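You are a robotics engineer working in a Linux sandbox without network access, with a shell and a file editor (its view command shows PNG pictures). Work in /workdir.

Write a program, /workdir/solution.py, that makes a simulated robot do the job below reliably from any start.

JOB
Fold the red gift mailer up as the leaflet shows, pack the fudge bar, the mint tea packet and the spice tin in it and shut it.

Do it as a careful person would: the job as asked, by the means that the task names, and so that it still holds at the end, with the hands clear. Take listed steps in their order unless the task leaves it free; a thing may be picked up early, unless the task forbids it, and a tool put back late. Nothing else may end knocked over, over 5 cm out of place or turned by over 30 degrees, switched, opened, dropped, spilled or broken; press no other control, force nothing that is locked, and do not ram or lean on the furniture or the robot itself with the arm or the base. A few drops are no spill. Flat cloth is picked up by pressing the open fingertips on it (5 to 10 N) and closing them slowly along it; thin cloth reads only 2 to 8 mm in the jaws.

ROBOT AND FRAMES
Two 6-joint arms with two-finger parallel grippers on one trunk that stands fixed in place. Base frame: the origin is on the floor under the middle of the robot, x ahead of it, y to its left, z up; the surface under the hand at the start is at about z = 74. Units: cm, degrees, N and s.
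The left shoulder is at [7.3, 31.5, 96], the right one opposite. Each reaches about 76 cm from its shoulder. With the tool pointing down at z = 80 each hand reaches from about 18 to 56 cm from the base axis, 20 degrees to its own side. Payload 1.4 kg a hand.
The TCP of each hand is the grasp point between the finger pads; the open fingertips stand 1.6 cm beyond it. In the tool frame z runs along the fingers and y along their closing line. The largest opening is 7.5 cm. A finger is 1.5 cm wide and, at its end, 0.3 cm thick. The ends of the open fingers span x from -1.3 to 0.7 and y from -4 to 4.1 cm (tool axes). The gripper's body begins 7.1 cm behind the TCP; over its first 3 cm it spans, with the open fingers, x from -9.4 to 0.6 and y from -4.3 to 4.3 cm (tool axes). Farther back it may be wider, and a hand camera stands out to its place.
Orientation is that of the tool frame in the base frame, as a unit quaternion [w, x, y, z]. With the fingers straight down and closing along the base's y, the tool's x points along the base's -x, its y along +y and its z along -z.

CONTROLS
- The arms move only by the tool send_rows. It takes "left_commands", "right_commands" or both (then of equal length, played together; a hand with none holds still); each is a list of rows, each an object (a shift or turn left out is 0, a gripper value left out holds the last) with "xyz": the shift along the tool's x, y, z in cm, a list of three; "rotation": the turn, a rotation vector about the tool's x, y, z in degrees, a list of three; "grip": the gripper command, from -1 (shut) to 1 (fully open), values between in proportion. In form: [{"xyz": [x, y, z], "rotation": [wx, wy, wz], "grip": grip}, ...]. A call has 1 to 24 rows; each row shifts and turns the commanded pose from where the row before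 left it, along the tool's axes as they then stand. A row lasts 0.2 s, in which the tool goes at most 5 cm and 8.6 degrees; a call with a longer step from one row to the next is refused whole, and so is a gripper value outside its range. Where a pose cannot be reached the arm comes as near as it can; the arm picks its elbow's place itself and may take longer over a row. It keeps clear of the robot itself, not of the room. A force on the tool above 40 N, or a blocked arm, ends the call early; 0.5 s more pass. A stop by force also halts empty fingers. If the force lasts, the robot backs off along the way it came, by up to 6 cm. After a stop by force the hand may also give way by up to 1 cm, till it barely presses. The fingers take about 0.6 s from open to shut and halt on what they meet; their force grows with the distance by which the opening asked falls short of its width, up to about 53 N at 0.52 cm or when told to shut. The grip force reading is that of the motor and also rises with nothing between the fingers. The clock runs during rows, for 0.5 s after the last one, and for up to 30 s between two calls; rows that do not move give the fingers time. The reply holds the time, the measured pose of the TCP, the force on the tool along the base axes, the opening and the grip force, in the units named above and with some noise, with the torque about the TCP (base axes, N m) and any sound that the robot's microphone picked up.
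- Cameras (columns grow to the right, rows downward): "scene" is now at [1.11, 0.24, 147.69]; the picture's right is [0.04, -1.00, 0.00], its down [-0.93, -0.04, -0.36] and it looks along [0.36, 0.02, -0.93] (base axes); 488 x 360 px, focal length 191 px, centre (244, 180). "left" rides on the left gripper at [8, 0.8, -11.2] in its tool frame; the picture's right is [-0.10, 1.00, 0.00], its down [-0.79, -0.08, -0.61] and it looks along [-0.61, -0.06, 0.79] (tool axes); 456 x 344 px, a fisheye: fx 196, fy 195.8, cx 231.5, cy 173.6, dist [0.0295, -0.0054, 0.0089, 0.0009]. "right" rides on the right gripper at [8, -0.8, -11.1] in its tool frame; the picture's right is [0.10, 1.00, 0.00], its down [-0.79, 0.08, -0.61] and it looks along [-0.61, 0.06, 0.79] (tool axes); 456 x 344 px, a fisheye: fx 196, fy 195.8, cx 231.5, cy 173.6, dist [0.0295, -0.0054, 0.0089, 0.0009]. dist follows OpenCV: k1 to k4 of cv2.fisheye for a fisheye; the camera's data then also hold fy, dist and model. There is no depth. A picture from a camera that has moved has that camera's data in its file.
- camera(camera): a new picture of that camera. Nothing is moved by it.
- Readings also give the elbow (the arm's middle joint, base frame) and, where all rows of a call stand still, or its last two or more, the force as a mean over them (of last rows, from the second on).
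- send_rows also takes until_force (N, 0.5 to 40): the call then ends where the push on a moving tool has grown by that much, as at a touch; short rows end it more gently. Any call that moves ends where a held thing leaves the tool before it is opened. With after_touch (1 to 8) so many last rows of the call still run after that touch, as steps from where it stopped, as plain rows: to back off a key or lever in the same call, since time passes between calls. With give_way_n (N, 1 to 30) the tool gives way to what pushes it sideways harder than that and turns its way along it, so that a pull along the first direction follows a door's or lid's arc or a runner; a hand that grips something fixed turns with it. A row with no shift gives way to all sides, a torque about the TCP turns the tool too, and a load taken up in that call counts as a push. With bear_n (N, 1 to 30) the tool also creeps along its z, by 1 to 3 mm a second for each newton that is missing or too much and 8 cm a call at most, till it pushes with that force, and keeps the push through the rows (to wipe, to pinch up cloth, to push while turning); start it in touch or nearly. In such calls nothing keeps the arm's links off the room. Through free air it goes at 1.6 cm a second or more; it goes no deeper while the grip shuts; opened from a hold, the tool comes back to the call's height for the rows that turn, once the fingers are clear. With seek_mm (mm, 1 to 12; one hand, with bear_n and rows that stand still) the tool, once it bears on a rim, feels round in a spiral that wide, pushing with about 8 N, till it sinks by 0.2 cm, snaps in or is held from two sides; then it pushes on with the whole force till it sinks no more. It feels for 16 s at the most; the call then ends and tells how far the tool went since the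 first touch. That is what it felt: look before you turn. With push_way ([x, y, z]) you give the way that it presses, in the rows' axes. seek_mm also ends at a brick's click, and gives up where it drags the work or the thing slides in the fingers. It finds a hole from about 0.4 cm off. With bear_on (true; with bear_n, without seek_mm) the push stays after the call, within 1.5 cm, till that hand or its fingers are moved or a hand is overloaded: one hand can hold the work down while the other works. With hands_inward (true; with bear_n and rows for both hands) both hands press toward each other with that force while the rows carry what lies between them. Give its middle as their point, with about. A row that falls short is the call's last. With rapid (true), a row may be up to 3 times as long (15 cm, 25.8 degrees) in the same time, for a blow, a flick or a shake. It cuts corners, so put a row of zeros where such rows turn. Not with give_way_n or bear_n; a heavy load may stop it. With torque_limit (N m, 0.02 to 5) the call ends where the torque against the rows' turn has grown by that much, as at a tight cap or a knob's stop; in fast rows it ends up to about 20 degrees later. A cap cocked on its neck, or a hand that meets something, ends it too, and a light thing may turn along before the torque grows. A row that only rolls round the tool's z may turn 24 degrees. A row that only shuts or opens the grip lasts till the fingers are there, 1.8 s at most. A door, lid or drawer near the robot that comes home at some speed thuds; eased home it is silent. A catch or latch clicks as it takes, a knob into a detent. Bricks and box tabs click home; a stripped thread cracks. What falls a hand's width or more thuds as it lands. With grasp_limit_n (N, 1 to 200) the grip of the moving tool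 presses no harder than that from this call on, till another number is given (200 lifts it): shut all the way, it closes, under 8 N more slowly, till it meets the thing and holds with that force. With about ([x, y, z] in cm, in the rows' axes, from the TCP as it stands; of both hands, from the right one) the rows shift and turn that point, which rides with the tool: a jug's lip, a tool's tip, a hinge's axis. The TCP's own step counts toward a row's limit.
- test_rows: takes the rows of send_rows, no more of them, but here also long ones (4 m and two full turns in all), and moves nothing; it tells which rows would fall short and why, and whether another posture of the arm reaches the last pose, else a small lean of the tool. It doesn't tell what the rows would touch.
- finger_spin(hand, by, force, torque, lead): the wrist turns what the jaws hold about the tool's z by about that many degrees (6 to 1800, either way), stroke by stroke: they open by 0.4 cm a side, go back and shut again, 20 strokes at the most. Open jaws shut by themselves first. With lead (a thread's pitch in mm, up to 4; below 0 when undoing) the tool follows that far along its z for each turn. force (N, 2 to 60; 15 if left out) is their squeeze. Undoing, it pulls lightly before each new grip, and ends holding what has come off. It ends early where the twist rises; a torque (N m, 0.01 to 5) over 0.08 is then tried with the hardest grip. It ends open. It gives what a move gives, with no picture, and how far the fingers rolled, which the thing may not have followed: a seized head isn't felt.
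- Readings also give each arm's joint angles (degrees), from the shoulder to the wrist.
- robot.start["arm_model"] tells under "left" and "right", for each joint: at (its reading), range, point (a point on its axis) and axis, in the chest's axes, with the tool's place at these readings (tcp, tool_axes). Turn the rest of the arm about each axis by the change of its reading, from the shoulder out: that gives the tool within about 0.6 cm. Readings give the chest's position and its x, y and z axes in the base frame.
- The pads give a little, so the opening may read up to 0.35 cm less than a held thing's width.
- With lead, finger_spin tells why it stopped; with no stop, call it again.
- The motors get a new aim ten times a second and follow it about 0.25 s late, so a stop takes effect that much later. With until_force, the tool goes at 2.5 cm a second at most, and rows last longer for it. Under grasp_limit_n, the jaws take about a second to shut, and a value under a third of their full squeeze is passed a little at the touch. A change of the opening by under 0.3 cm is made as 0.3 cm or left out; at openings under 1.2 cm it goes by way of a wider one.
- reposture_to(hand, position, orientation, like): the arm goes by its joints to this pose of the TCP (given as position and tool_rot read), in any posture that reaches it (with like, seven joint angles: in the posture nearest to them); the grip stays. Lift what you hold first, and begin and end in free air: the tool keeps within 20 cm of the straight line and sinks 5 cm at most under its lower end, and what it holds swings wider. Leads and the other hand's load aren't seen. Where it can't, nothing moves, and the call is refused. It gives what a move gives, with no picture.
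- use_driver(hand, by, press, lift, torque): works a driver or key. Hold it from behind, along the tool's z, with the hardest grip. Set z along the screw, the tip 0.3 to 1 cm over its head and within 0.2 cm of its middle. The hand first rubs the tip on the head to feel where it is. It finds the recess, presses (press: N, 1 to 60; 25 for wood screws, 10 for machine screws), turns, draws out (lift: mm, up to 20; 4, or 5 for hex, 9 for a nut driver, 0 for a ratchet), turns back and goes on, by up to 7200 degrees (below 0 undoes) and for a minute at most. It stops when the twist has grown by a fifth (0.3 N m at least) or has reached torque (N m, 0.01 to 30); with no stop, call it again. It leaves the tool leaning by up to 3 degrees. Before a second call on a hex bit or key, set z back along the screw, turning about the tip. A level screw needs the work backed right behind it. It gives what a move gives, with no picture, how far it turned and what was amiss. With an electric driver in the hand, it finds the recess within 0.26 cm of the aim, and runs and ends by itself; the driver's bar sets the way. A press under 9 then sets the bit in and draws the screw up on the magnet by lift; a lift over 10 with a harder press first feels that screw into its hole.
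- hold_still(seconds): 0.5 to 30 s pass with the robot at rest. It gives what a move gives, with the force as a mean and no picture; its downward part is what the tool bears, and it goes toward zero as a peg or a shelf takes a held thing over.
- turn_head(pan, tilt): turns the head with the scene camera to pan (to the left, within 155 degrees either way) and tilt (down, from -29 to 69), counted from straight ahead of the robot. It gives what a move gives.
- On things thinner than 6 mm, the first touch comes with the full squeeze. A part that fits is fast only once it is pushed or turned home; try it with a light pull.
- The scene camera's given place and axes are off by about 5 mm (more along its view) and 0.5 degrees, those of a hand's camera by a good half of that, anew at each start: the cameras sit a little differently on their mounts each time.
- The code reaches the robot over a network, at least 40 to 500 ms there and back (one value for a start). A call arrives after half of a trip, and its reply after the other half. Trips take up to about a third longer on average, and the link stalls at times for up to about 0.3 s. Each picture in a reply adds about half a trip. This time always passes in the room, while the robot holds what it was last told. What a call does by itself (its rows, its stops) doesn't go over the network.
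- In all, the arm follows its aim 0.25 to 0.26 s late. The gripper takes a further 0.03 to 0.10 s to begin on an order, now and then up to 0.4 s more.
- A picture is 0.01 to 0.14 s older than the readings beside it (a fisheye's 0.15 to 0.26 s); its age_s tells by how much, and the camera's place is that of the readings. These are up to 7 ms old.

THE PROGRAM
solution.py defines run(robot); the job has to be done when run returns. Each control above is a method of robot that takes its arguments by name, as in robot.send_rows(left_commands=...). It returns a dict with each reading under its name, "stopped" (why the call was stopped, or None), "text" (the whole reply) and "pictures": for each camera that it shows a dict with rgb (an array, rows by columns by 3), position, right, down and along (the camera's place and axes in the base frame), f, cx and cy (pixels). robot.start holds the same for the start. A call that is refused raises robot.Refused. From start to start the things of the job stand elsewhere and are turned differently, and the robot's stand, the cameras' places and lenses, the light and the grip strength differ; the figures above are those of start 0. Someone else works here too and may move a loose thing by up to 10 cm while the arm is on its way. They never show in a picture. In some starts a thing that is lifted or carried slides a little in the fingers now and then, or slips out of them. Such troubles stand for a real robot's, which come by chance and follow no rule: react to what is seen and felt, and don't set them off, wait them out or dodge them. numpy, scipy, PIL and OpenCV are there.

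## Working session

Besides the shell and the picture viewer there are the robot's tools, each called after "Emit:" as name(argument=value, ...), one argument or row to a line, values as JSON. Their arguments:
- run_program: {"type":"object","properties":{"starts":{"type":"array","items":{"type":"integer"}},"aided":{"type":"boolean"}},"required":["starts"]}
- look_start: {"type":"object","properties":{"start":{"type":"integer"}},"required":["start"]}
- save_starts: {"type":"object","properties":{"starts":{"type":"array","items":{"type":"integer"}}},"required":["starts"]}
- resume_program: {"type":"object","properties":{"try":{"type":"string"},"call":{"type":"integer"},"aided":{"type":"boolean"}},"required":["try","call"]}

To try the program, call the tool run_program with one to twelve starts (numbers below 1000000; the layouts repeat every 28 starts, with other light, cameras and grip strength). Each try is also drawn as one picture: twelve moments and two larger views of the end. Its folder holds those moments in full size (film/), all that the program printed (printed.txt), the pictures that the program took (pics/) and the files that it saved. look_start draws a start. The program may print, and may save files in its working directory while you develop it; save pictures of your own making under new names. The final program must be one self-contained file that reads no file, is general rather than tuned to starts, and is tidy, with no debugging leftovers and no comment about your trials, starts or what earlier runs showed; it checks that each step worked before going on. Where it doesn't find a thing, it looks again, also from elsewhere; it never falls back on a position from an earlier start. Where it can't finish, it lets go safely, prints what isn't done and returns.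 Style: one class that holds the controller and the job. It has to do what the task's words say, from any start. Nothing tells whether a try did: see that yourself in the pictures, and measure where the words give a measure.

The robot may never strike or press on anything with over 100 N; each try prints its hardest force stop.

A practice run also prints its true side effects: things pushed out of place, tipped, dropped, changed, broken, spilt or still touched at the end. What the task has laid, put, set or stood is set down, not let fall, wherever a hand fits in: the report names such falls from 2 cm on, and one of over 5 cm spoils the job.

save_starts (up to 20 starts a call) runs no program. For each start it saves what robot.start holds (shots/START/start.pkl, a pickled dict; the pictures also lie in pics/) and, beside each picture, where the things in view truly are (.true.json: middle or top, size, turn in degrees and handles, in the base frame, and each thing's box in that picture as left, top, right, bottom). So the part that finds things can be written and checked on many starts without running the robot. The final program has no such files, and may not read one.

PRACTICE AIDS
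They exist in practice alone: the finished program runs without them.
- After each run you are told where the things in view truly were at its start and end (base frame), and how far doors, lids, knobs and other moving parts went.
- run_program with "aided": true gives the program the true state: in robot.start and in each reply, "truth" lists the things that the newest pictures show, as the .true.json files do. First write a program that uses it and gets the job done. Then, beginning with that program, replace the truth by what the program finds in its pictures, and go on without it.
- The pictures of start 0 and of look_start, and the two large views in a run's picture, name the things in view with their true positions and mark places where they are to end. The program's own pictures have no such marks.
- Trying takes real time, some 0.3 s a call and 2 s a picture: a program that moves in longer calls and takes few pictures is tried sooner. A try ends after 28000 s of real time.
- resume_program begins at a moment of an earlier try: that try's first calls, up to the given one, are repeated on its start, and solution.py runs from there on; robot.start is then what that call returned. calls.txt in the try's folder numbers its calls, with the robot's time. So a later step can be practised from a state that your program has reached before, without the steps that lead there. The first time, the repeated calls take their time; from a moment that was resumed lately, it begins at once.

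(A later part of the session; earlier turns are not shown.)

```bash
cd /workdir; for s in 37 33 43 44 38 39 40 47; do echo "== $s"; awk '/>> the lid is not shut/{f=1} f' runs/100_start$s/out.txt | cut -c1-210 | head -60; done | head -330
```

```text
== 37
529 >> the lid is not shut | 37.1,-1.7,74.1 -92 t0 front=91 back=89 lid=-27 flap=69? lfe=90? lbe=90 lw=99 lo=90 lt=81 li=99 rfe=89? rbe=90? rw=97? ro=90 rt=82 ri=97
== 529 call 529 t=901.1
531 caught d 3.5,3.8,16.8 at 3.0,2.8,17.6 F 1,-4,6 | 37.1,-1.7,74.1 -92 t0 front=91 back=90 lid=-14 flap=114 lfe=90? lbe=90 lw=99 lo=90 lt=81 li=99 rfe=89? rbe=90? rw=97 ro=90 rt=82 ri=97?
532 w 3.86 d 3.5,2.7,16.6 at 2.9,2.7,17.5 F -0,7,5 | 37.1,-1.7,74.1 -92 t0 front=91 back=90 lid=-5 flap=114 lfe=90? lbe=90 lw=99 lo=90 lt=81 li=99 rfe=89? rbe=90? rw=97 ro=90 rt=82 ri=97?
537 w 3.8 d 3.5,0.7,15.7 at 2.9,0.5,16.5 F -0,3,3 | 37.1,-1.7,74.1 -92 t0 front=91 back=90 lid=11 flap=114 lfe=90? lbe=90? lw=99 lo=90 lt=81 li=99 rfe=89? rbe=90? rw=97 ro=90 rt=82 ri=97
INJECT 10
538 TROUBLE the lid does not follow | 37.1,-1.7,74.1 -92 t0 front=91 back=90 flap=72 lfe=90? lbe=90? lw=99 lo=90 lt=81 li=99 rfe=89? rbe=90? rw=97 ro=90 rt=82 ri=97
540 L insist<insist [-0.2,-0.3,-0.2 lid+6 rw+6] | 37.1,-1.7,74.1 -92 t0 front=88? back=91 lid=-3 flap=71? lfe=90? lbe=90 lw=99 lo=90 lt=80 li=99 rfe=89? rbe=90? rw=97 ro=90 rt=82 ri=97
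540 >> the lid is not shut | 37.1,-1.7,74.1 -92 t0 front=88? back=91 lid=-3 flap=71? lfe=90? lbe=90 lw=99 lo=90 lt=80 li=99 rfe=89? rbe=90? rw=97 ro=90 rt=82 ri=97
== 540 call 540 t=931.1
542 caught d 3.5,-0.4,14.9 at 3.8,-1.1,13.9 F 1,-7,-1 | 37.1,-1.7,74.1 -92 t0 front=91 back=90 lid=-3 flap=72 lfe=90? lbe=90? lw=99 lo=90 lt=81 li=99 rfe=89? rbe=90? rw=97 ro=90 rt=82 ri=97
543 w 6.17 d 3.5,-1.3,14.1 at 4.1,-0.6,13.5 F 0,7,1 | 35.3,-1.8,74.2 -93 t0 front=91 back=90 lid=-9 flap=77 lfe=90? lbe=90? lw=99 lo=90 lt=81 li=99 rfe=89? rbe=90? rw=98 ro=90 rt=82 ri=97
544 w 6.17 d 3.5,-1.8,13.5 at 4.0,-1.5,13.2 F 1,7,2 | 34.8,-1.7,74.1 -93 t0 front=91 back=91 lid=-6 flap=77 lfe=90? lbe=90? lw=99 lo=90 lt=81 li=99 rfe=89? rbe=90? rw=98 ro=90 rt=82 ri=97
545 w 6.17 d 3.5,-2.8,12.2 at 4.0,-2.5,12.4 F 1,5,6 | 34.7,-1.7,74.2 -93 t0 front=91 back=91 lid=4 flap=77 lfe=90? lbe=90? lw=99 lo=90 lt=81 li=99 rfe=89? rbe=90? rw=98 ro=90 rt=82 ri=97
546 w 6.17 d 3.5,-3.4,11.0 at 3.9,-3.1,11.6 F 2,2,7 | 34.7,-1.7,74.2 -92 t0 front=91 back=91 lid=12 flap=77 lfe=90? lbe=90? lw=99 lo=90 lt=81 li=99 rfe=89? rbe=90? rw=98 ro=90 rt=82 ri=97
547 w 6.14 d 3.5,-3.8,9.7 at 3.6,-3.3,10.7 F 3,0,8 | 35.0,-1.4,74.2 -92 t0 front=91 back=90 lid=21 flap=77 lfe=90? lbe=90? lw=99 lo=90 lt=81 li=99 rfe=89? rbe=90? rw=98 ro=90 rt=82 ri=97
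548 w 6.14 d 3.5,-4.0,8.2 at 3.0,-3.1,9.5 F 2,-2,10 | 35.5,-1.0,74.2 -92 t0 front=91 back=90 lid=32 flap=77 lfe=90? lbe=90? lw=99 lo=90 lt=81 li=99 rfe=89? rbe=90? rw=99 ro=90 rt=82 ri=97
550 pushed d 3.5,-1.2,7.6 at 2.7,1.3,10.5 F 7,-2,16 | 33.9,0.5,74.2 -96 t1 front=91 back=90 lid=14 flap=78 lfe=90? lbe=90? lw=99 lo=90 lt=81 li=99 rfe=89? rbe=90? rw=97 ro=90 rt=82 ri=97
553 touched d -0.0,-3.4,7.4 at -3.4,0.4,11.8 F 3,1,12 | 33.8,6.3,76.0 -89 t20 front=90 back=89 lid=28 flap=70 lfe=90? lbe=90? lw=99 lo=89 lt=81 li=99 rfe=89? rbe=90? rw=108 ro=90 rt=82 ri=97
STOP 555 stopped in row 3 (right hand): the arm was blocked; the comm [0.1, -1.1, -1.2] [-1.0, -0.5, 1.5]
555 TROUBLE stopped in row 3 (right hand): the arm was blocked; the commanded pose is now the measured one | 33.9,6.3,76.4 -89 t24 front=91 back=89 lid=33 flap=69 lfe=90? lbe=90? lw=99 lo=90 lt=81 li=99 rfe=89?
561 L insist<insist [0.4,-0.6,0.6 lw+5 rw+4] | 35.9,-18.5,74.1 -91 t0 front=90 back=90 lid=6 flap=71 lfe=89? lbe=90? lw=99 lo=90 lt=81 li=99 rfe=89? rbe=90? rw=90 ro=90 rt=82 ri=97
561 >> the lid is not shut | 35.9,-18.5,74.1 -91 t0 front=90 back=90 lid=6 flap=71 lfe=89? lbe=90? lw=99 lo=90 lt=81 li=99 rfe=89? rbe=90? rw=90 ro=90 rt=82 ri=97
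== 561 call 561 t=971.2
561 TROUBLE the right hand cannot reach [38.0, -34.0, 96.0] | 35.9,-18.5,74.1 -91 t0 front=90 back=90 lid=6 flap=71 lfe=89? lbe=90? lw=99 lo=90 lt=81 li=99 rfe=89? rbe=90? rw=90 ro=90 rt=82 ri=97
562 L insist<insist [0.5,-0.4,0.3 lw+5] | 35.9,-18.5,74.1 -91 t0 front=90 back=90 lid=6 flap=71 lfe=89? lbe=90? lw=99 lo=90 lt=81 li=99 rfe=89? rbe=90? rw=90 ro=90 rt=82 ri=97
562 >> the lid is not shut | 35.9,-18.5,74.1 -91 t0 front=90 back=90 lid=6 flap=71 lfe=89? lbe=90? lw=99 lo=90 lt=81 li=99 rfe=89? rbe=90? rw=90 ro=90 rt=82 ri=97
== 562 call 562 t=971.2
562 TROUBLE the right hand cannot reach [38.0, -34.0, 96.0] | 35.9,-18.5,74.1 -91 t0 front=90 back=90 lid=6 flap=71 lfe=89? lbe=90? lw=99 lo=90 lt=81 li=99 rfe=89? rbe=90? rw=90 ro=90 rt=82 ri=97
563 L insist<insist [0.5,-0.4,0.3 lw+5] | 35.9,-18.5,74.1 -91 t0 front=90 back=90 lid=6 flap=71 lfe=89? lbe=90? lw=99 lo=90 lt=81 li=99 rfe=89? rbe=90? rw=90 ro=90 rt=82 ri=97
):
  File "solution.py", line 18, in job
def job(j): j.patience=4; j.do_job()
  
  File "/workdir/dev/sol.py", line 2018, in do_job
self.insist('the lid is not shut', lambda: self.lid_lean() > 86, self.close_lid, 'right')

  File "/workdir/dev/dbg.py", line 80, in insist
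MailerJob.insist(s,what,done,step2,*a,**k)

  File "/workdir/dev/sol.py", line 1943, in insist
raise Trouble(what)
sol.Trouble: the lid is not shut

== end call 563 t=971.2
== 33
572 >> the lid is not shut | 39.8,-1.0,74.1 -92 t0 front=91 back=89 lid=-25 flap=65? lfe=89? lbe=90 lw=98 lo=90 lt=81 li=99 rfe=90? rbe=90? rw=100? ro=90 rt=80 ri=99
== 572 call 572 t=995.0
574 caught d 3.5,3.7,16.8 at 3.3,3.1,17.6 F 0,-0,9 | 39.8,-1.0,74.1 -92 t0 front=91 back=90 lid=-15 flap=114 lfe=89? lbe=90 lw=98 lo=90 lt=81 li=99 rfe=90? rbe=90? rw=100 ro=89 rt=80 ri=99?
575 w 3.88 d 3.5,2.6,16.6 at 3.0,2.6,17.6 F -0,8,5 | 39.8,-1.0,74.1 -92 t0 front=91 back=91 lid=-6 flap=114 lfe=89? lbe=90 lw=98 lo=90 lt=81 li=99 rfe=90? rbe=90? rw=100 ro=89 rt=80 ri=99?
580 w 3.8 d 3.5,0.6,15.7 at 3.0,0.5,16.7 F -0,1,5 | 39.8,-1.1,74.1 -92 t0 front=91 back=90 lid=10 flap=114 lfe=89? lbe=90? lw=98 lo=90 lt=81 li=99 rfe=90? rbe=90? rw=99 ro=90 rt=80 ri=99
INJECT 10
581 TROUBLE the lid does not follow | 39.8,-1.1,74.1 -92 t0 front=91 back=90 flap=71 lfe=89? lbe=90? lw=98 lo=90 lt=81 li=99 rfe=90? rbe=90? rw=99 ro=90 rt=80 ri=99
583 L insist<insist [lid+5 rw+8] | 39.8,-1.1,74.1 -92 t0 front=88? back=91 lid=-3 flap=70? lfe=89? lbe=90 lw=98 lo=90 lt=81 li=99 rfe=90? rbe=90? rw=99 ro=90 rt=80 ri=99
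583 >> the lid is not shut | 39.8,-1.1,74.1 -92 t0 front=88? back=91 lid=-3 flap=70? lfe=89? lbe=90 lw=98 lo=90 lt=81 li=99 rfe=90? rbe=90? rw=99 ro=90 rt=80 ri=99
== 583 call 583 t=1025.6
585 caught d 3.5,-0.4,15.0 at 3.9,-1.1,14.1 F 1,-9,1 | 39.8,-1.1,74.2 -92 t0 front=91 back=90 flap=110 lfe=89? lbe=90? lw=98 lo=90 lt=81 li=99 rfe=90? rbe=90? rw=99 ro=90 rt=80 ri=99
586 w 6.26 d 3.5,-1.3,14.2 at 3.9,0.1,13.8 F -1,8,1 | 39.5,-1.1,74.2 -92 t0 front=91 back=91 lid=-3 flap=114 lfe=89? lbe=90? lw=98 lo=90 lt=81 li=99 rfe=90? rbe=90? rw=99 ro=90 rt=80 ri=99
587 w 6.26 d 3.5,-1.9,13.5 at 3.9,-0.9,13.4 F 0,7,2 | 38.9,-1.1,74.1 -92 t0 front=91 back=91 flap=114 lfe=89? lbe=90? lw=98 lo=90 lt=81 li=99 rfe=90? rbe=90? rw=99 ro=90 rt=80 ri=99
588 w 6.26 d 3.5,-2.8,12.2 at 3.9,-1.9,12.4 F -0,5,4 | 38.9,-1.1,74.1 -92 t0 front=91 back=91 lid=10 flap=114 lfe=89? lbe=90? lw=98 lo=90 lt=81 li=99 rfe=90? rbe=90? rw=99 ro=90 rt=80 ri=99
589 w 6.26 d 3.5,-3.4,11.0 at 3.9,-2.5,11.5 F 1,4,6 | 38.9,-1.1,74.1 -92 t0 front=91 back=91 lid=18 flap=114 lfe=89? lbe=90? lw=98 lo=90 lt=81 li=99 rfe=90? rbe=90? rw=99 ro=90 rt=80 ri=99
590 w 6.26 d 3.5,-3.8,9.7 at 3.9,-2.9,10.6 F 1,0,7 | 38.9,-1.1,74.2 -92 t0 front=91 back=91 lid=26 flap=114 lfe=89? lbe=90? lw=98 lo=90 lt=81 li=99 rfe=90? rbe=90? rw=99 ro=90 rt=80 ri=99
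591 w 6.25 d 3.5,-4.0,8.2 at 3.5,-3.0,9.3 F 4,-1,11 | 39.2,-0.8,74.2 -92 t0 front=91 back=91 lid=36 flap=114 lfe=89? lbe=90? lw=98 lo=90 lt=81 li=99 rfe=90? rbe=90? rw=99 ro=90 rt=80 ri=99
593 pushed d 3.5,-1.3,7.6 at 2.9,1.6,10.4 F 5,-1,16 | 37.1,0.6,74.2 -93 t0 front=91 back=89 lid=14 flap=81 lfe=89? lbe=90? lw=98 lo=90 lt=81 li=99 rfe=90? rbe=90? rw=99 ro=90 rt=80 ri=99
596 touched d -0.0,-3.4,7.4 at -2.9,0.6,11.5 F 3,0,12 | 36.7,6.6,76.5 -90 t25 front=91 back=89 lid=34 flap=69 lfe=89? lbe=90? lw=98 lo=89 lt=81 li=99 rfe=90? rbe=90? rw=112 ro=90 rt=80 ri=99
STOP 599 stopped in row 3 (right hand): the arm was blocked; the comm [0.1, 0.3, -0.2] [-0.7, -0.5, 0.9]
599 TROUBLE stopped in row 3 (right hand): the arm was blocked; the commanded pose is now the measured one | 37.0,6.6,77.2 -90 t33 front=91 back=89 lid=45 flap=68 lfe=89? lbe=90? lw=98 lo=89 lt=81 li=99 rfe=90?
605 L insist<insist [-0.9,-0.5,-11.6 lid-13 flap+9 rw+9] | 38.4,-17.4,74.1 -89 t0 front=90 back=89 lid=16 flap=66 lfe=89? lbe=90? lw=98 lo=90 lt=81 li=98 rfe=90? rbe=90? rw=83 ro=90 rt=80 ri=99
605 >> the lid is not shut | 38.4,-17.4,74.1 -89 t0 front=90 back=89 lid=16 flap=66 lfe=89? lbe=90? lw=98 lo=90 lt=81 li=98 rfe=90? rbe=90? rw=83 ro=90 rt=80 ri=99
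== 605 call 605 t=1068.6
605 TROUBLE the right hand cannot reach [34.0, -33.0, 96.0] | 38.4,-17.4,74.1 -89 t0 front=90 back=89 lid=16 flap=66 lfe=89? lbe=90? lw=98 lo=90 lt=81 li=98 rfe=90? rbe=90? rw=83 ro=90 rt=80 ri=99
606 L insist<insist [-1.3,-0.1,2.8 lid-10 flap+8] | 38.4,-17.4,74.1 -89 t0 front=90 back=89 lid=16 flap=66 lfe=89? lbe=90? lw=98 lo=90 lt=81 li=98 rfe=90? rbe=90? rw=83 ro=90 rt=80 ri=99
606 >> the lid is not shut | 38.4,-17.4,74.1 -89 t0 front=90 back=89 lid=16 flap=66 lfe=89? lbe=90? lw=98 lo=90 lt=81 li=98 rfe=90? rbe=90? rw=83 ro=90 rt=80 ri=99
== 606 call 606 t=1068.6
606 TROUBLE the right hand cannot reach [37.0, -33.0, 96.0] | 38.4,-17.4,74.1 -89 t0 front=90 back=89 lid=16 flap=66 lfe=89? lbe=90? lw=98 lo=90 lt=81 li=98 rfe=90? rbe=90? rw=83 ro=90 rt=80 ri=99
607 L insist<insist [] | 38.4,-17.4,74.1 -89 t0 front=90 back=89 lid=16 flap=66 lfe=89? lbe=90? lw=98 lo=90 lt=81 li=98 rfe=90? rbe=90? rw=83 ro=90 rt=80 ri=99
):
  File "solution.py", line 18, in job
def job(j): j.patience=4; j.do_job()
  
  File "/workdir/dev/sol.py", line 2018, in do_job
self.insist('the lid is not shut', lambda: self.lid_lean() > 86, self.close_lid, 'right')

  File "/workdir/dev/dbg.py", line 80, in insist
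MailerJob.insist(s,what,done,step2,*a,**k)

  File "/workdir/dev/sol.py", line 1943, in insist
raise Trouble(what)
sol.Trouble: the lid is not shut

== end call 607 t=1068.6
== 43
557 >> the lid is not shut | 38.2,1.1,74.1 -88 t0 front=91 back=89 lid=-26 flap=70? lfe=90? lbe=90 lw=100 lo=90 lt=82 li=98 rfe=90? rbe=90? rw=101? ro=90 rt=80 ri=99
== 557 call 557 t=1099.7
559 caught d 3.5,3.8,16.8 at 3.0,3.0,17.6 F 0,-1,7 | 38.2,1.1,74.1 -88 t0 front=91 back=90 lid=-14 flap=114 lfe=90? lbe=90 lw=100 lo=90 lt=82 li=98 rfe=90? rbe=90? rw=101 ro=90 rt=80 ri=99?
560 w 3.84 d 3.5,2.7,16.6 at 2.6,2.4,17.4 F -1,3,5 | 38.2,1.1,74.1 -88 t0 front=91 back=90 lid=-3 flap=114 lfe=90? lbe=90 lw=100 lo=90 lt=82 li=98 rfe=90? rbe=90? rw=101 ro=90 rt=80 ri=99?
565 w 3.87 d 3.5,0.7,15.7 at 2.6,0.7,16.7 F -1,2,5 | 38.3,1.2,74.1 -89 t0 front=91 back=90 lid=8 flap=114 lfe=90? lbe=90? lw=100 lo=90 lt=82 li=98 rfe=90? rbe=90? rw=101 ro=90 rt=80 ri=99
566 w 3.84 d 3.5,-0.6,14.7 at 2.6,-0.8,15.8 F -1,5,6 | 38.3,1.2,74.1 -89 t0 front=91 back=90 lid=20 flap=114 lfe=90? lbe=90? lw=100 lo=90 lt=82 li=98 rfe=90? rbe=90? rw=101 ro=90 rt=80 ri=99
STOP 567 stopped in row 1 (right hand): the held thing left the tool; [-0.4, 0.9, 0.0] [-0.7, 1.0, 1.4]
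568 w 3.81 d 3.5,-1.8,13.5 at 2.9,-1.9,14.6 F -2,5,4 | 38.7,1.2,74.1 -88 t0 front=91 back=91 lid=32 flap=112 lfe=90? lbe=90? lw=100 lo=90 lt=82 li=98 rfe=90? rbe=90? rw=101 ro=90 rt=80 ri=99
569 w 3.81 d 3.5,-2.8,12.2 at 2.9,-3.3,12.7 F -3,3,4 | 38.7,1.2,74.1 -88 t0 front=91 back=91 lid=46 flap=111 lfe=90? lbe=90? lw=100 lo=90 lt=82 li=98 rfe=90? rbe=90? rw=101 ro=90 rt=80 ri=99
INJECT 40
570 TROUBLE the lid does not follow | 38.6,0.9,74.1 -89 t0 front=91 back=91 lid=19 flap=71 lfe=90? lbe=90? lw=100 lo=89 lt=82 li=98 rfe=90? rbe=90? rw=101 ro=90 rt=80 ri=99
573 L insist<insist [0.7,-0.3,-0.5 lw+5 rw+10] | 38.6,0.9,74.1 -89 t0 front=88? back=90 lid=19 flap=71 lfe=90? lbe=90 lw=100 lo=90 lt=82 li=98 rfe=90? rbe=90? rw=101 ro=90 rt=80 ri=99
573 >> the lid is not shut | 38.6,0.9,74.1 -89 t0 front=88? back=90 lid=19 flap=71 lfe=90? lbe=90 lw=100 lo=90 lt=82 li=98 rfe=90? rbe=90? rw=101 ro=90 rt=80 ri=99
== 573 call 573 t=1140.0
575 caught d 3.5,-2.4,12.7 at 3.9,-2.9,12.0 F 0,-7,2 | 38.9,0.9,74.1 -86 t0 front=91 back=90 lid=18 flap=107 lfe=90? lbe=90? lw=100 lo=90 lt=82 li=98 rfe=90? rbe=90? rw=101 ro=90 rt=80 ri=99
576 w 6.39 d 3.5,-3.0,11.7 at 3.9,-1.8,11.7 F -0,6,2 | 38.1,0.8,74.1 -87 t0 front=90 back=91 lid=17 flap=114 lfe=90? lbe=90? lw=100 lo=90 lt=82 li=98 rfe=90? rbe=90? rw=101 ro=90 rt=80 ri=99
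577 w 6.39 d 3.5,-3.3,11.0 at 3.9,-2.3,11.2 F -2,5,2 | 37.9,0.8,74.1 -87 t0 front=91 back=91 lid=21 flap=114 lfe=90? lbe=90? lw=100 lo=90 lt=82 li=98 rfe=90? rbe=90? rw=101 ro=90 rt=80 ri=99
578 w 6.39 d 3.5,-3.7,9.7 at 3.9,-2.8,10.1 F 1,4,3 | 37.8,0.8,74.1 -87 t0 front=90 back=91 lid=29 flap=114 lfe=90? lbe=90? lw=100 lo=90 lt=82 li=98 rfe=90? rbe=90? rw=101 ro=90 rt=80 ri=99
579 w 6.39 d 3.5,-4.0,8.2 at 3.7,-2.9,9.0 F 3,0,8 | 38.0,1.0,74.2 -87 t0 front=90 back=91 lid=38 flap=114 lfe=90? lbe=90? lw=100 lo=90 lt=82 li=98 rfe=90? rbe=90? rw=101 ro=90 rt=80 ri=99
581 pushed d 3.5,-1.2,7.6 at 2.7,2.5,11.0 F 5,-0,15 | 36.1,1.8,74.9 -88 t8 front=90 back=90 lid=28 flap=109 lfe=90? lbe=90? lw=100 lo=90 lt=82 li=98 rfe=90? rbe=90? rw=101 ro=90 rt=80 ri=99
584 touched d 0.0,-3.4,7.4 at -2.2,0.4,10.5 F 2,1,10 | 34.0,7.7,77.7 -90 t40 front=91 back=89 lid=48 flap=104 lfe=90? lbe=90? lw=100 lo=90 lt=82 li=98 rfe=90? rbe=90? rw=101 ro=90 rt=80 ri=99
STOP 589 stopped in row 3 (right hand): the arm was blocked; the comm [-0.6, 0.5, -0.1] [2.1, 0.3, 3.1]
589 TROUBLE stopped in row 3 (right hand): the arm was blocked; the commanded pose is now the measured one | 34.0,7.7,77.7 -90 t40 front=91 back=86 lid=51 flap=105 lfe=90? lbe=90? lw=100 lo=90 lt=82 li=98 rfe=9
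NOTE 591 right hand out of reach, approached as far as the arm can row 1 (row 1: the arm can't take that pose from this posture; short by 0.0 cm and 3.0 degrees)
STOP 592 stopped in row 4 (right hand): the held thing left the tool; [-1.4, 0.6, -0.8] [-0.5, 0.5, 0.0]
596 L insist<insist [-0.0,-0.4,-0.9 lw+7 rw+18] | 39.0,-15.8,74.1 -84 t0 front=90 back=89 lid=23 flap=59 lfe=89? lbe=90? lw=99 lo=90 lt=82 li=98 rfe=90? rbe=90? rw=91 ro=90 rt=80 ri=99
596 >> the lid is not shut | 39.0,-15.8,74.1 -84 t0 front=90 back=89 lid=23 flap=59 lfe=89? lbe=90? lw=99 lo=90 lt=82 li=98 rfe=90? rbe=90? rw=91 ro=90 rt=80 ri=99
== 596 call 596 t=1188.9
596 TROUBLE the right hand cannot reach [36.0, -34.0, 95.0] | 39.0,-15.8,74.1 -84 t0 front=90 back=89 lid=23 flap=59 lfe=89? lbe=90? lw=99 lo=90 lt=82 li=98 rfe=90? rbe=90? rw=91 ro=90 rt=80 ri=99
597 L insist<insist [-0.0,-0.3,-0.9 lw+4 rw+19] | 39.0,-15.8,74.1 -84 t0 front=90 back=89 lid=23 flap=59 lfe=89? lbe=90? lw=99 lo=90 lt=82 li=98 rfe=90? rbe=90? rw=91 ro=90 rt=80 ri=99
597 >> the lid is not shut | 39.0,-15.8,74.1 -84 t0 front=90 back=89 lid=23 flap=59 lfe=89? lbe=90? lw=99 lo=90 lt=82 li=98 rfe=90? rbe=90? rw=91 ro=90 rt=80 ri=99
== 597 call 597 t=1188.9
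597 TROUBLE the right hand cannot reach [36.0, -34.0, 95.0] | 39.0,-15.8,74.1 -84 t0 front=90 back=89 lid=23 flap=59 lfe=89? lbe=90? lw=99 lo=90 lt=82 li=98 rfe=90? rbe=90? rw=91 ro=90 rt=80 ri=99
< truncated lines 127-212 >
...e=90? rw=101 ro=90 rt=81 ri=98
596 pressed 4 d -0.0,-3.4,7.4 at 0.9,-3.9,7.5 F 2,1,14 | 37.9,0.5,74.1 -89 t0 front=89 back=91 lid=91 flap=88 lfe=89? lbe=89? lw=98 lo=90 lt=81 li=98 rfe=89? rbe=90? rw=101 ro=90 rt=81 ri=98
602 L press_lid<close_lid [] | 37.9,0.5,74.1 -89 t0 front=89 back=91 lid=91 flap=88 lfe=89? lbe=90? lw=98 lo=90 lt=81 li=98 rfe=89? rbe=90? rw=101 ro=90 rt=81 ri=98
== end call 603 t=1053.9
== 39
530 >> the lid is not shut | 38.8,-1.3,74.1 -91 t0 front=91 back=89 lid=-21 flap=72? lfe=89? lbe=90 lw=98 lo=90 lt=80 li=99 rfe=89? rbe=90? rw=101? ro=90 rt=80 ri=99
== 530 call 530 t=912.0
532 caught d 3.5,3.7,16.8 at 3.2,2.6,17.4 F 1,-0,7 | 38.8,-1.4,74.1 -91 t0 front=91 back=90 lid=-10 flap=114 lfe=89? lbe=89 lw=98 lo=90 lt=80 li=99 rfe=89? rbe=90? rw=101 ro=90 rt=80 ri=99?
533 w 3.81 d 3.5,2.5,16.5 at 3.1,2.4,17.4 F -0,8,6 | 38.8,-1.4,74.1 -91 t0 front=91 back=90 lid=-3 flap=114 lfe=89? lbe=89 lw=98 lo=90 lt=80 li=99 rfe=89? rbe=90? rw=101 ro=90 rt=80 ri=99?
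538 w 3.84 d 3.5,0.7,15.7 at 3.1,0.7,16.6 F 1,6,6 | 38.8,-1.3,74.1 -91 t0 front=91 back=90 lid=8 flap=114 lfe=89? lbe=89? lw=98 lo=90 lt=80 li=99 rfe=89? rbe=90? rw=101 ro=90 rt=80 ri=99
539 w 3.84 d 3.5,-0.6,14.7 at 3.0,-0.6,15.8 F 0,6,6 | 38.8,-1.4,74.1 -91 t0 front=91 back=90 lid=19 flap=114 lfe=89? lbe=89? lw=98 lo=89 lt=80 li=99 rfe=89? rbe=90? rw=101 ro=90 rt=80 ri=99
540 w 3.84 d 3.5,-1.8,13.5 at 3.0,-1.9,14.6 F 1,4,6 | 38.8,-1.4,74.1 -91 t0 front=91 back=91 lid=29 flap=114 lfe=89? lbe=89? lw=98 lo=90 lt=80 li=99 rfe=89? rbe=90? rw=101 ro=90 rt=80 ri=99
INJECT 30
541 TROUBLE the lid does not follow | 38.3,-1.5,74.1 -93 t0 front=91 back=91 lid=5 flap=72 lfe=89? lbe=89? lw=98 lo=90 lt=80 li=99 rfe=89? rbe=90? rw=101 ro=90 rt=80 ri=99
543 L insist<insist [lid+9] | 38.3,-1.5,74.1 -93 t0 front=89? back=92 flap=71? lfe=89? lbe=90 lw=98 lo=90 lt=80 li=99 rfe=89? rbe=90? rw=101 ro=90 rt=80 ri=99
543 >> the lid is not shut | 38.3,-1.5,74.1 -93 t0 front=89? back=92 flap=71? lfe=89? lbe=90 lw=98 lo=90 lt=80 li=99 rfe=89? rbe=90? rw=101 ro=90 rt=80 ri=99
== 543 call 543 t=944.2
545 caught d 3.5,-1.0,14.3 at 3.9,-1.6,13.1 F 1,-8,0 | 38.3,-1.5,74.2 -93 t0 front=91 back=90 lid=-2 flap=88 lfe=89? lbe=90? lw=98 lo=90 lt=80 li=99 rfe=89? rbe=90? rw=101 ro=90 rt=80 ri=99
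546 w 6.38 d 3.5,-1.8,13.5 at 4.1,-1.4,12.6 F -1,7,-0 | 36.1,-1.5,74.1 -94 t0 front=91 back=90 lid=-5 flap=92 lfe=89? lbe=90? lw=98 lo=90 lt=80 li=99 rfe=89? rbe=90? rw=101 ro=90 rt=80 ri=99
547 w 6.38 d 3.5,-2.8,12.2 at 4.2,-2.5,11.7 F 0,5,4 | 35.9,-1.5,74.1 -93 t0 front=91 back=91 lid=4 flap=92 lfe=89? lbe=90? lw=98 lo=90 lt=80 li=99 rfe=89? rbe=90? rw=101 ro=90 rt=80 ri=99
548 w 6.38 d 3.5,-3.3,11.0 at 4.1,-3.0,10.9 F 1,3,6 | 35.9,-1.5,74.1 -93 t0 front=91 back=91 lid=12 flap=92 lfe=89? lbe=90? lw=98 lo=90 lt=80 li=99 rfe=89? rbe=90? rw=101 ro=90 rt=80 ri=99
549 w 6.38 d 3.5,-3.7,9.7 at 4.0,-3.3,10.0 F 1,3,6 | 36.0,-1.4,74.2 -93 t0 front=91 back=91 lid=20 flap=93 lfe=89? lbe=90? lw=98 lo=90 lt=80 li=99 rfe=89? rbe=90? rw=101 ro=90 rt=80 ri=99
550 w 6.38 d 3.5,-4.0,8.2 at 3.4,-3.3,8.9 F 4,-1,9 | 36.4,-1.0,74.2 -93 t0 front=91 back=91 lid=30 flap=92 lfe=89? lbe=90? lw=98 lo=90 lt=80 li=99 rfe=89? rbe=90? rw=101 ro=90 rt=80 ri=99
552 pushed d 3.5,-1.2,7.6 at 2.7,1.3,10.2 F 6,-1,17 | 35.5,0.6,74.2 -96 t0 front=90 back=90 lid=13 flap=79 lfe=89? lbe=90? lw=98 lo=90 lt=80 li=99 rfe=89? rbe=90? rw=101 ro=90 rt=80 ri=99
555 touched d -0.0,-3.4,7.4 at -3.3,1.0,11.6 F 0,2,12 | 36.2,8.5,76.6 -98 t26 front=90 back=89 lid=35 flap=77 lfe=89? lbe=90? lw=98 lo=89 lt=80 li=99 rfe=89? rbe=90? rw=116 ro=90 rt=80 ri=99
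STOP 557 stopped in row 3 (right hand): the arm was blocked; the comm [-0.3, -0.3, 0.1] [0.0, -0.7, 2.4]
557 TROUBLE stopped in row 3 (right hand): the arm was blocked; the commanded pose is now the measured one | 36.3,8.5,76.9 -99 t29 front=90 back=89 lid=38 flap=78 lfe=89? lbe=90? lw=98 lo=90 lt=80 li=99 rfe=89?
563 L insist<insist [] | 37.1,8.0,74.1 -90 t0 front=90 back=89 lid=7 flap=72 lfe=89? lbe=90 lw=98 lo=90 lt=80 li=99 rfe=89? rbe=90? rw=101 ro=89? rt=80? ri=99?
563 >> the lid is not shut | 37.1,8.0,74.1 -90 t0 front=90 back=89 lid=7 flap=72 lfe=89? lbe=90 lw=98 lo=90 lt=80 li=99 rfe=89? rbe=90? rw=101 ro=89? rt=80? ri=99?
== 563 call 563 t=983.5
565 caught d 3.5,-1.1,14.3 at 3.9,-2.1,13.5 F 3,-9,1 | 37.9,7.9,74.1 -87 t0 front=90 back=90 lid=28 flap=114 lfe=89? lbe=90? lw=98 lo=90 lt=80 li=99 rfe=89? rbe=90? rw=101 ro=90 rt=80 ri=99
STOP 566 stopped in row 6 (right hand): the held thing left the tool; [-0.1, -0.9, 0.3] [1.0, -0.6, 1.1]
567 w 3.63 d 3.5,-1.9,13.4 at 3.7,-1.6,13.7 F -1,5,4 | 38.8,8.2,74.1 -86 t0 front=91 back=91 lid=40 flap=114 lfe=89? lbe=90? lw=98 lo=90 lt=80 li=99 rfe=89? rbe=90? rw=101 ro=90 rt=81 ri=99
568 w 3.73 d 3.5,-2.8,12.2 at 3.8,-2.8,11.9 F -3,5,1 | 38.8,8.2,74.1 -86 t0 front=90 back=91 lid=54 flap=111 lfe=89? lbe=90? lw=98 lo=90 lt=80 li=99 rfe=89? rbe=90? rw=101 ro=90 rt=81 ri=99
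569 w 3.73 d 3.5,-3.3,11.0 at 3.9,-3.6,10.3 F -3,5,1 | 38.6,8.1,74.1 -87 t0 front=90 back=91 lid=64 flap=108 lfe=89? lbe=90? lw=98 lo=90 lt=80 li=99 rfe=89? rbe=90? rw=101 ro=90 rt=80 ri=99
570 w 3.69 d 3.5,-3.7,9.7 at 4.1,-4.3,8.7 F -4,5,1 | 38.4,7.9,74.1 -87 t0 front=90 back=91 lid=74 flap=103 lfe=89? lbe=90? lw=98 lo=90 lt=80 li=99 rfe=89? rbe=90? rw=101 ro=90 rt=81 ri=99
571 w 3.66 d 3.5,-4.0,8.2 at 3.6,-4.4,8.0 F 2,-1,9 | 38.4,7.9,74.1 -87 t0 front=90 back=91 lid=76 flap=102 lfe=89? lbe=90? lw=98 lo=90 lt=80 li=99 rfe=89? rbe=90? rw=101 ro=90 rt=81 ri=99
573 pushed d 3.5,-1.2,7.6 at 3.5,-0.9,7.7 F 2,0,9 | 38.4,7.8,74.1 -87 t0 front=89 back=91 lid=91 flap=88 lfe=89? lbe=90? lw=98 lo=90 lt=80 li=99 rfe=89? rbe=90? rw=101 ro=90 rt=81 ri=99
577 touched d 0.0,-3.4,7.4 at 0.8,-3.9,7.7 F 2,-0,12 | 38.4,7.8,74.1 -87 t0 front=89 back=91 lid=91 flap=88 lfe=89? lbe=90? lw=98 lo=90 lt=80 li=99 rfe=89? rbe=90? rw=101 ro=90 rt=81 ri=99
582 pressed 16 d 0.0,-3.4,7.4 at 1.0,-3.9,7.5 F 3,-2,22 | 38.4,7.8,74.1 -87 t0 front=89 back=91 lid=91 flap=88 lfe=89? lbe=90? lw=98 lo=90 lt=80 li=99 rfe=89? rbe=90? rw=101 ro=90 rt=81 ri=99
588 L press_lid<close_lid [-0.6,-0.2,-0.3] | 38.4,7.8,74.1 -87 t0 front=89 back=91 lid=91 flap=88 lfe=89? lbe=90? lw=98 lo=90 lt=80 li=99 rfe=89? rbe=90? rw=101 ro=90 rt=81 ri=99
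== end call 589 t=1031.4
== 40
543 >> the lid is not shut | 39.7,-0.3,74.1 -90 t0 front=91 back=89 lid=-25 flap=69? lfe=89? lbe=90 lw=100 lo=90 lt=81 li=99 rfe=90? rbe=90? rw=101? ro=90 rt=81 ri=99
== 543 call 543 t=945.1
545 caught d 3.5,3.8,16.8 at 3.1,3.4,17.5 F 2,-2,8 | 39.7,-0.3,74.1 -90 t0 front=91 back=90 lid=-14 flap=114 lfe=89? lbe=90 lw=100 lo=90 lt=81 li=99 rfe=90? rbe=90? rw=101 ro=90 rt=81 ri=99?
546 w 3.85 d 3.5,2.7,16.6 at 2.8,2.6,17.4 F -0,7,5 | 39.7,-0.3,74.1 -90 t0 front=91 back=91 lid=-3 flap=114 lfe=89? lbe=90 lw=100 lo=90 lt=81 li=99 rfe=90? rbe=90? rw=101 ro=90 rt=81 ri=99?
551 w 3.57 d 3.5,0.7,15.7 at 2.7,0.8,16.7 F -1,6,5 | 39.8,-0.3,74.1 -90 t0 front=91 back=90 lid=10 flap=114 lfe=89? lbe=90? lw=100 lo=90 lt=81 li=99 rfe=90? rbe=90? rw=101 ro=90 rt=81 ri=99
552 w 3.67 d 3.5,-0.7,14.7 at 2.8,-0.7,15.6 F -1,6,5 | 39.8,-0.3,74.1 -90 t0 front=91 back=91 lid=22 flap=114 lfe=89? lbe=90? lw=100 lo=90 lt=81 li=99 rfe=90? rbe=90? rw=101 ro=90 rt=81 ri=99
553 w 3.64 d 3.5,-1.8,13.5 at 2.7,-1.7,14.8 F 1,3,6 | 39.8,-0.3,74.1 -90 t0 front=91 back=91 lid=28 flap=114 lfe=89? lbe=90? lw=100 lo=90 lt=81 li=99 rfe=90? rbe=90? rw=101 ro=90 rt=81 ri=99
554 w 3.88 d 3.5,-2.8,12.2 at 3.0,-3.3,12.6 F -1,3,4 | 39.9,-0.3,74.1 -90 t0 front=91 back=91 lid=48 flap=109 lfe=89? lbe=90? lw=100 lo=90 lt=81 li=99 rfe=90? rbe=90? rw=101 ro=90 rt=81 ri=99
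555 w 3.64 d 3.5,-3.4,11.0 at 3.0,-4.1,10.9 F -0,3,3 | 39.9,-0.3,74.1 -90 t0 front=91 back=91 lid=60 flap=111 lfe=89? lbe=90? lw=100 lo=90 lt=81 li=99 rfe=90? rbe=90? rw=101 ro=90 rt=81 ri=99
INJECT 48
556 TROUBLE the lid does not follow | 40.0,-0.3,74.1 -90 t0 front=90 back=91 lid=29 flap=70 lfe=89? lbe=90? lw=100 lo=90 lt=81 li=99 rfe=90? rbe=90? rw=101 ro=90 rt=81 ri=99
558 L insist<insist [flap+7] | 40.0,-0.3,74.1 -90 t0 front=91? back=90 lid=28 flap=71 lfe=89? lbe=90 lw=100 lo=90 lt=81 li=99 rfe=90? rbe=90? rw=101 ro=90 rt=81 ri=99
558 >> the lid is not shut | 40.0,-0.3,74.1 -90 t0 front=91? back=90 lid=28 flap=71 lfe=89? lbe=90 lw=100 lo=90 lt=81 li=99 rfe=90? rbe=90? rw=101 ro=90 rt=81 ri=99
== 558 call 558 t=982.4
560 caught d 3.5,-2.8,12.0 at 4.1,-4.1,10.9 F 1,-7,2 | 40.8,-0.4,74.1 -87 t0 front=90 back=91 lid=40 flap=107 lfe=89? lbe=90? lw=100 lo=90 lt=81 li=99 rfe=90? rbe=90? rw=101 ro=90 rt=81 ri=99
561 TROUBLE the lid does not follow | 41.0,-0.4,74.1 -86 t0 front=90 back=91 lid=29 flap=70 lfe=89? lbe=90? lw=100 lo=90 lt=81 li=99 rfe=90? rbe=90? rw=101 ro=90 rt=81 ri=99
563 L insist<insist [-1.4,0.3,3.7] | 41.0,-0.4,74.1 -86 t0 front=91? back=90 lid=29 flap=71 lfe=89? lbe=89 lw=100 lo=90 lt=81 li=99 rfe=90? rbe=90? rw=101 ro=90 rt=81 ri=99
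563 >> the lid is not shut | 41.0,-0.4,74.1 -86 t0 front=91? back=90 lid=29 flap=71 lfe=89? lbe=89 lw=100 lo=90 lt=81 li=99 rfe=90? rbe=90? rw=101 ro=90 rt=81 ri=99
== 563 call 563 t=999.7
565 caught d 3.5,-2.7,12.2 at 3.9,-3.7,11.3 F 0,-7,0 | 41.4,-0.5,74.1 -85 t0 front=90 back=91 lid=40 flap=102 lfe=89? lbe=89? lw=100 lo=90 lt=81 li=99 rfe=90? rbe=90? rw=101 ro=90 rt=81 ri=99
STOP 566 stopped in row 6 (right hand): the held thing left the tool; [-0.4, -0.6, 0.2] [0.8, 0.0, -0.2]
567 w 3.81 d 3.5,-3.3,11.2 at 3.7,-2.9,10.9 F 0,5,1 | 41.7,-0.4,74.1 -83 t0 front=90 back=91 lid=60 flap=108 lfe=89? lbe=89? lw=100 lo=90 lt=81 li=99 rfe=90? rbe=90? rw=101 ro=90 rt=81 ri=99
568 w 3.81 d 3.5,-3.8,9.7 at 3.9,-4.4,8.9 F -0,5,-1 | 41.1,-0.7,74.1 -86 t0 front=89 back=91 lid=73 flap=103 lfe=89? lbe=89? lw=100 lo=90 lt=81 li=99 rfe=90? rbe=90? rw=101 ro=90 rt=81 ri=99
569 w 3.78 d 3.5,-4.0,8.2 at 3.3,-4.4,8.1 F 1,-0,8 | 41.0,-0.7,74.1 -86 t0 front=90 back=91 lid=77 flap=101 lfe=89? lbe=89? lw=100 lo=90 lt=81 li=99 rfe=90? rbe=90? rw=101 ro=90 rt=81 ri=99
571 pushed d 3.5,-1.2,7.6 at 3.3,-1.2,7.7 F -0,1,10 | 40.9,-0.8,74.1 -86 t0 front=89 back=91 lid=91 flap=88 lfe=89? lbe=89? lw=100 lo=90 lt=81 li=99 rfe=90? rbe=90? rw=101 ro=90 rt=81 ri=99
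575 touched d -0.0,-3.4,7.4 at 0.4,-4.3,7.0 F -0,-0,7 | 40.9,-0.8,74.1 -86 t0 front=89 back=91 lid=91 flap=88 lfe=89? lbe=89? lw=100 lo=90 lt=81 li=99 rfe=90? rbe=90? rw=101 ro=90 rt=81 ri=99
575 pressed 4 d -0.0,-3.4,7.4 at 0.4,-4.3,7.0 F -0,-0,7 | 40.9,-0.8,74.1 -86 t0 front=89 back=91 lid=91 flap=88 lfe=89? lbe=89? lw=100 lo=90 lt=81 li=99 rfe=90? rbe=90? rw=101 ro=90 rt=81 ri=99
581 L press_lid<close_lid [-0.2,0.3,0.9] | 40.9,-0.8,74.1 -86 t0 front=89 back=91 lid=91 flap=88 lfe=89? lbe=90? lw=100 lo=90 lt=81 li=99 rfe=90? rbe=90? rw=101 ro=90 rt=81 ri=99
== end call 582 t=1040.0
== 47
550 >> the lid is not shut | 38.4,-0.1,74.1 -90 t0 front=90 back=89 lid=-25 flap=70? lfe=90? lbe=90 lw=101 lo=90 lt=81 li=99 rfe=89? rbe=89? rw=101? ro=90 rt=80 ri=99
== 550 call 550 t=1036.0
552 caught d 3.5,3.9,16.8 at 3.0,3.3,17.7 F 1,-2,7 | 38.4,-0.1,74.1 -90 t0 front=90 back=90 lid=-15 flap=114 lfe=90? lbe=90 lw=101 lo=90 lt=81 li=99 rfe=89? rbe=89? rw=101 ro=89 rt=80 ri=99?
553 w 3.78 d 3.5,2.8,16.6 at 2.7,2.9,17.6 F -1,7,6 | 38.4,-0.1,74.1 -90 t0 front=90 back=90 lid=-6 flap=114 lfe=90? lbe=90 lw=101 lo=90 lt=81 li=99 rfe=89? rbe=89? rw=101 ro=89 rt=80 ri=99?
558 w 3.82 d 3.5,0.8,15.7 at 2.7,1.0,16.9 F -1,5,7 | 38.4,-0.1,74.1 -90 t0 front=90 back=90 lid=6 flap=114 lfe=90? lbe=90? lw=101 lo=90 lt=81 li=99 rfe=89? rbe=89? rw=101 ro=90 rt=80 ri=99
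559 w 3.82 d 3.5,-0.6,14.7 at 2.7,-0.5,15.9 F -1,5,7 | 38.4,-0.1,74.1 -90 t0 front=90 back=90 lid=18 flap=114 lfe=90? lbe=90? lw=101 lo=90 lt=81 li=99 rfe=89? rbe=89? rw=101 ro=90 rt=80 ri=99
560 w 3.82 d 3.5,-1.7,13.5 at 2.7,-1.8,14.8 F 0,2,7 | 38.4,-0.1,74.1 -90 t0 front=90 back=90 lid=29 flap=114 lfe=90? lbe=90? lw=101 lo=90 lt=81 li=99 rfe=89? rbe=89? rw=101 ro=90 rt=80 ri=99
STOP 561 stopped in row 3 (right hand): the held thing left the tool; [-0.1, 0.3, 0.0] [-0.7, -1.0, 1.9]
562 w 3.82 d 3.5,-2.7,12.2 at 2.9,-3.5,12.6 F -1,0,3 | 38.4,-0.1,74.1 -90 t0 front=90 back=91 lid=47 flap=114 lfe=90? lbe=90? lw=101 lo=90 lt=81 li=99 rfe=89? rbe=89? rw=101 ro=90 rt=80 ri=99
563 w 3.82 d 3.5,-3.3,11.0 at 3.2,-4.2,10.9 F -2,3,2 | 38.6,-0.4,74.1 -89 t0 front=90 back=91 lid=60 flap=111 lfe=90? lbe=90? lw=101 lo=90 lt=81 li=99 rfe=89? rbe=89? rw=101 ro=90 rt=80 ri=99
564 w 3.78 d 3.5,-3.7,9.7 at 3.9,-4.6,8.9 F -2,3,1 | 39.0,-1.0,74.1 -88 t0 front=90 back=91 lid=73 flap=103 lfe=90? lbe=90? lw=101 lo=90 lt=81 li=99 rfe=89? rbe=89? rw=101 ro=90 rt=80 ri=99
565 w 3.74 d 3.5,-3.9,8.2 at 3.5,-4.7,8.1 F 3,-2,11 | 39.1,-1.0,74.1 -88 t0 front=91 back=90 lid=76 flap=101 lfe=90? lbe=90? lw=101 lo=90 lt=81 li=99 rfe=89? rbe=89? rw=101 ro=90 rt=80 ri=99
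INJECT 65
566 TROUBLE the lid does not follow | 39.2,-1.0,74.1 -88 t0 front=90 back=90 lid=75 flap=101 lfe=90? lbe=90? lw=101 lo=90 lt=81 li=99 rfe=89? rbe=89? rw=101 ro=90 rt=80 ri=99
569 L insist<insist [lid-41 flap-22 lw+4] | 39.2,-1.0,74.1 -88 t0 front=88? back=90 lid=74 flap=101 lfe=90? lbe=90 lw=101 lo=90 lt=81 li=99 rfe=89? rbe=89? rw=101 ro=90 rt=80 ri=99
569 >> the lid is not shut | 39.2,-1.0,74.1 -88 t0 front=88? back=90 lid=74 flap=101 lfe=90? lbe=90 lw=101 lo=90 lt=81 li=99 rfe=89? rbe=89? rw=101 ro=90 rt=80 ri=99
== 569 call 569 t=1078.3
571 caught d 3.5,-2.7,12.0 at 4.4,-3.7,10.8 F 1,-7,0 | 39.2,-1.0,74.1 -88 t0 front=90 back=90 lid=75 flap=101 lfe=90? lbe=90? lw=101 lo=90 lt=81 li=99 rfe=89? rbe=89? rw=101 ro=90 rt=80 ri=99
572 w 3.82 d 3.5,-3.3,11.0 at 4.3,-3.6,10.0 F -1,5,0 | 39.2,-1.0,74.1 -88 t0 front=90 back=91 lid=79 flap=99 lfe=90? lbe=90? lw=101 lo=90 lt=81 li=99 rfe=89? rbe=89? rw=101 ro=90 rt=80 ri=99
573 w 3.85 d 3.5,-3.7,9.7 at 4.4,-5.3,8.2 F -2,4,-0 | 39.2,-1.0,74.1 -88 t0 front=89 back=91 lid=90 flap=90 lfe=90? lbe=90? lw=101 lo=90 lt=81 li=99 rfe=89? rbe=89? rw=101 ro=90 rt=80 ri=99
574 w 3.82 d 3.5,-3.9,8.2 at 3.5,-4.6,7.9 F 2,-1,8 | 39.2,-1.0,74.1 -88 t0 front=89 back=91 lid=91 flap=88 lfe=90? lbe=90? lw=101 lo=90 lt=81 li=99 rfe=89? rbe=89? rw=101 ro=90 rt=80 ri=99
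576 pushed d 3.5,-1.1,7.6 at 3.3,-1.0,7.9 F 2,1,10 | 38.5,-1.0,74.1 -91 t0 front=89 back=91 lid=91 flap=88 lfe=90? lbe=90? lw=101 lo=90 lt=81 li=99 rfe=89? rbe=89? rw=101 ro=90 rt=80 ri=99
579 touched d -0.0,-3.4,7.4 at 0.6,-4.1,7.8 F 4,-1,12 | 38.5,-1.0,74.1 -91 t0 front=89 back=91 lid=91 flap=88 lfe=90? lbe=90? lw=101 lo=90 lt=81 li=99 rfe=89? rbe=89? rw=101 ro=90 rt=80 ri=99
584 pressed 16 d -0.0,-3.4,7.4 at 0.7,-4.2,7.6 F 2,-1,23 | 38.5,-1.0,74.1 -91 t0 front=89 back=91 lid=91 flap=88 lfe=90? lbe=90? lw=101 lo=90 lt=81 li=99 rfe=89? rbe=89? rw=101 ro=90 rt=80 ri=99
590 L press_lid<close_lid [] | 38.5,-1.0,74.1 -91 t0 front=89 back=91 lid=91 flap=88 lfe=90? lbe=90? lw=101 lo=90 lt=81 li=99 rfe=89? rbe=89? rw=101 ro=90 rt=80 ri=99
== end call 591 t=1123.7
```

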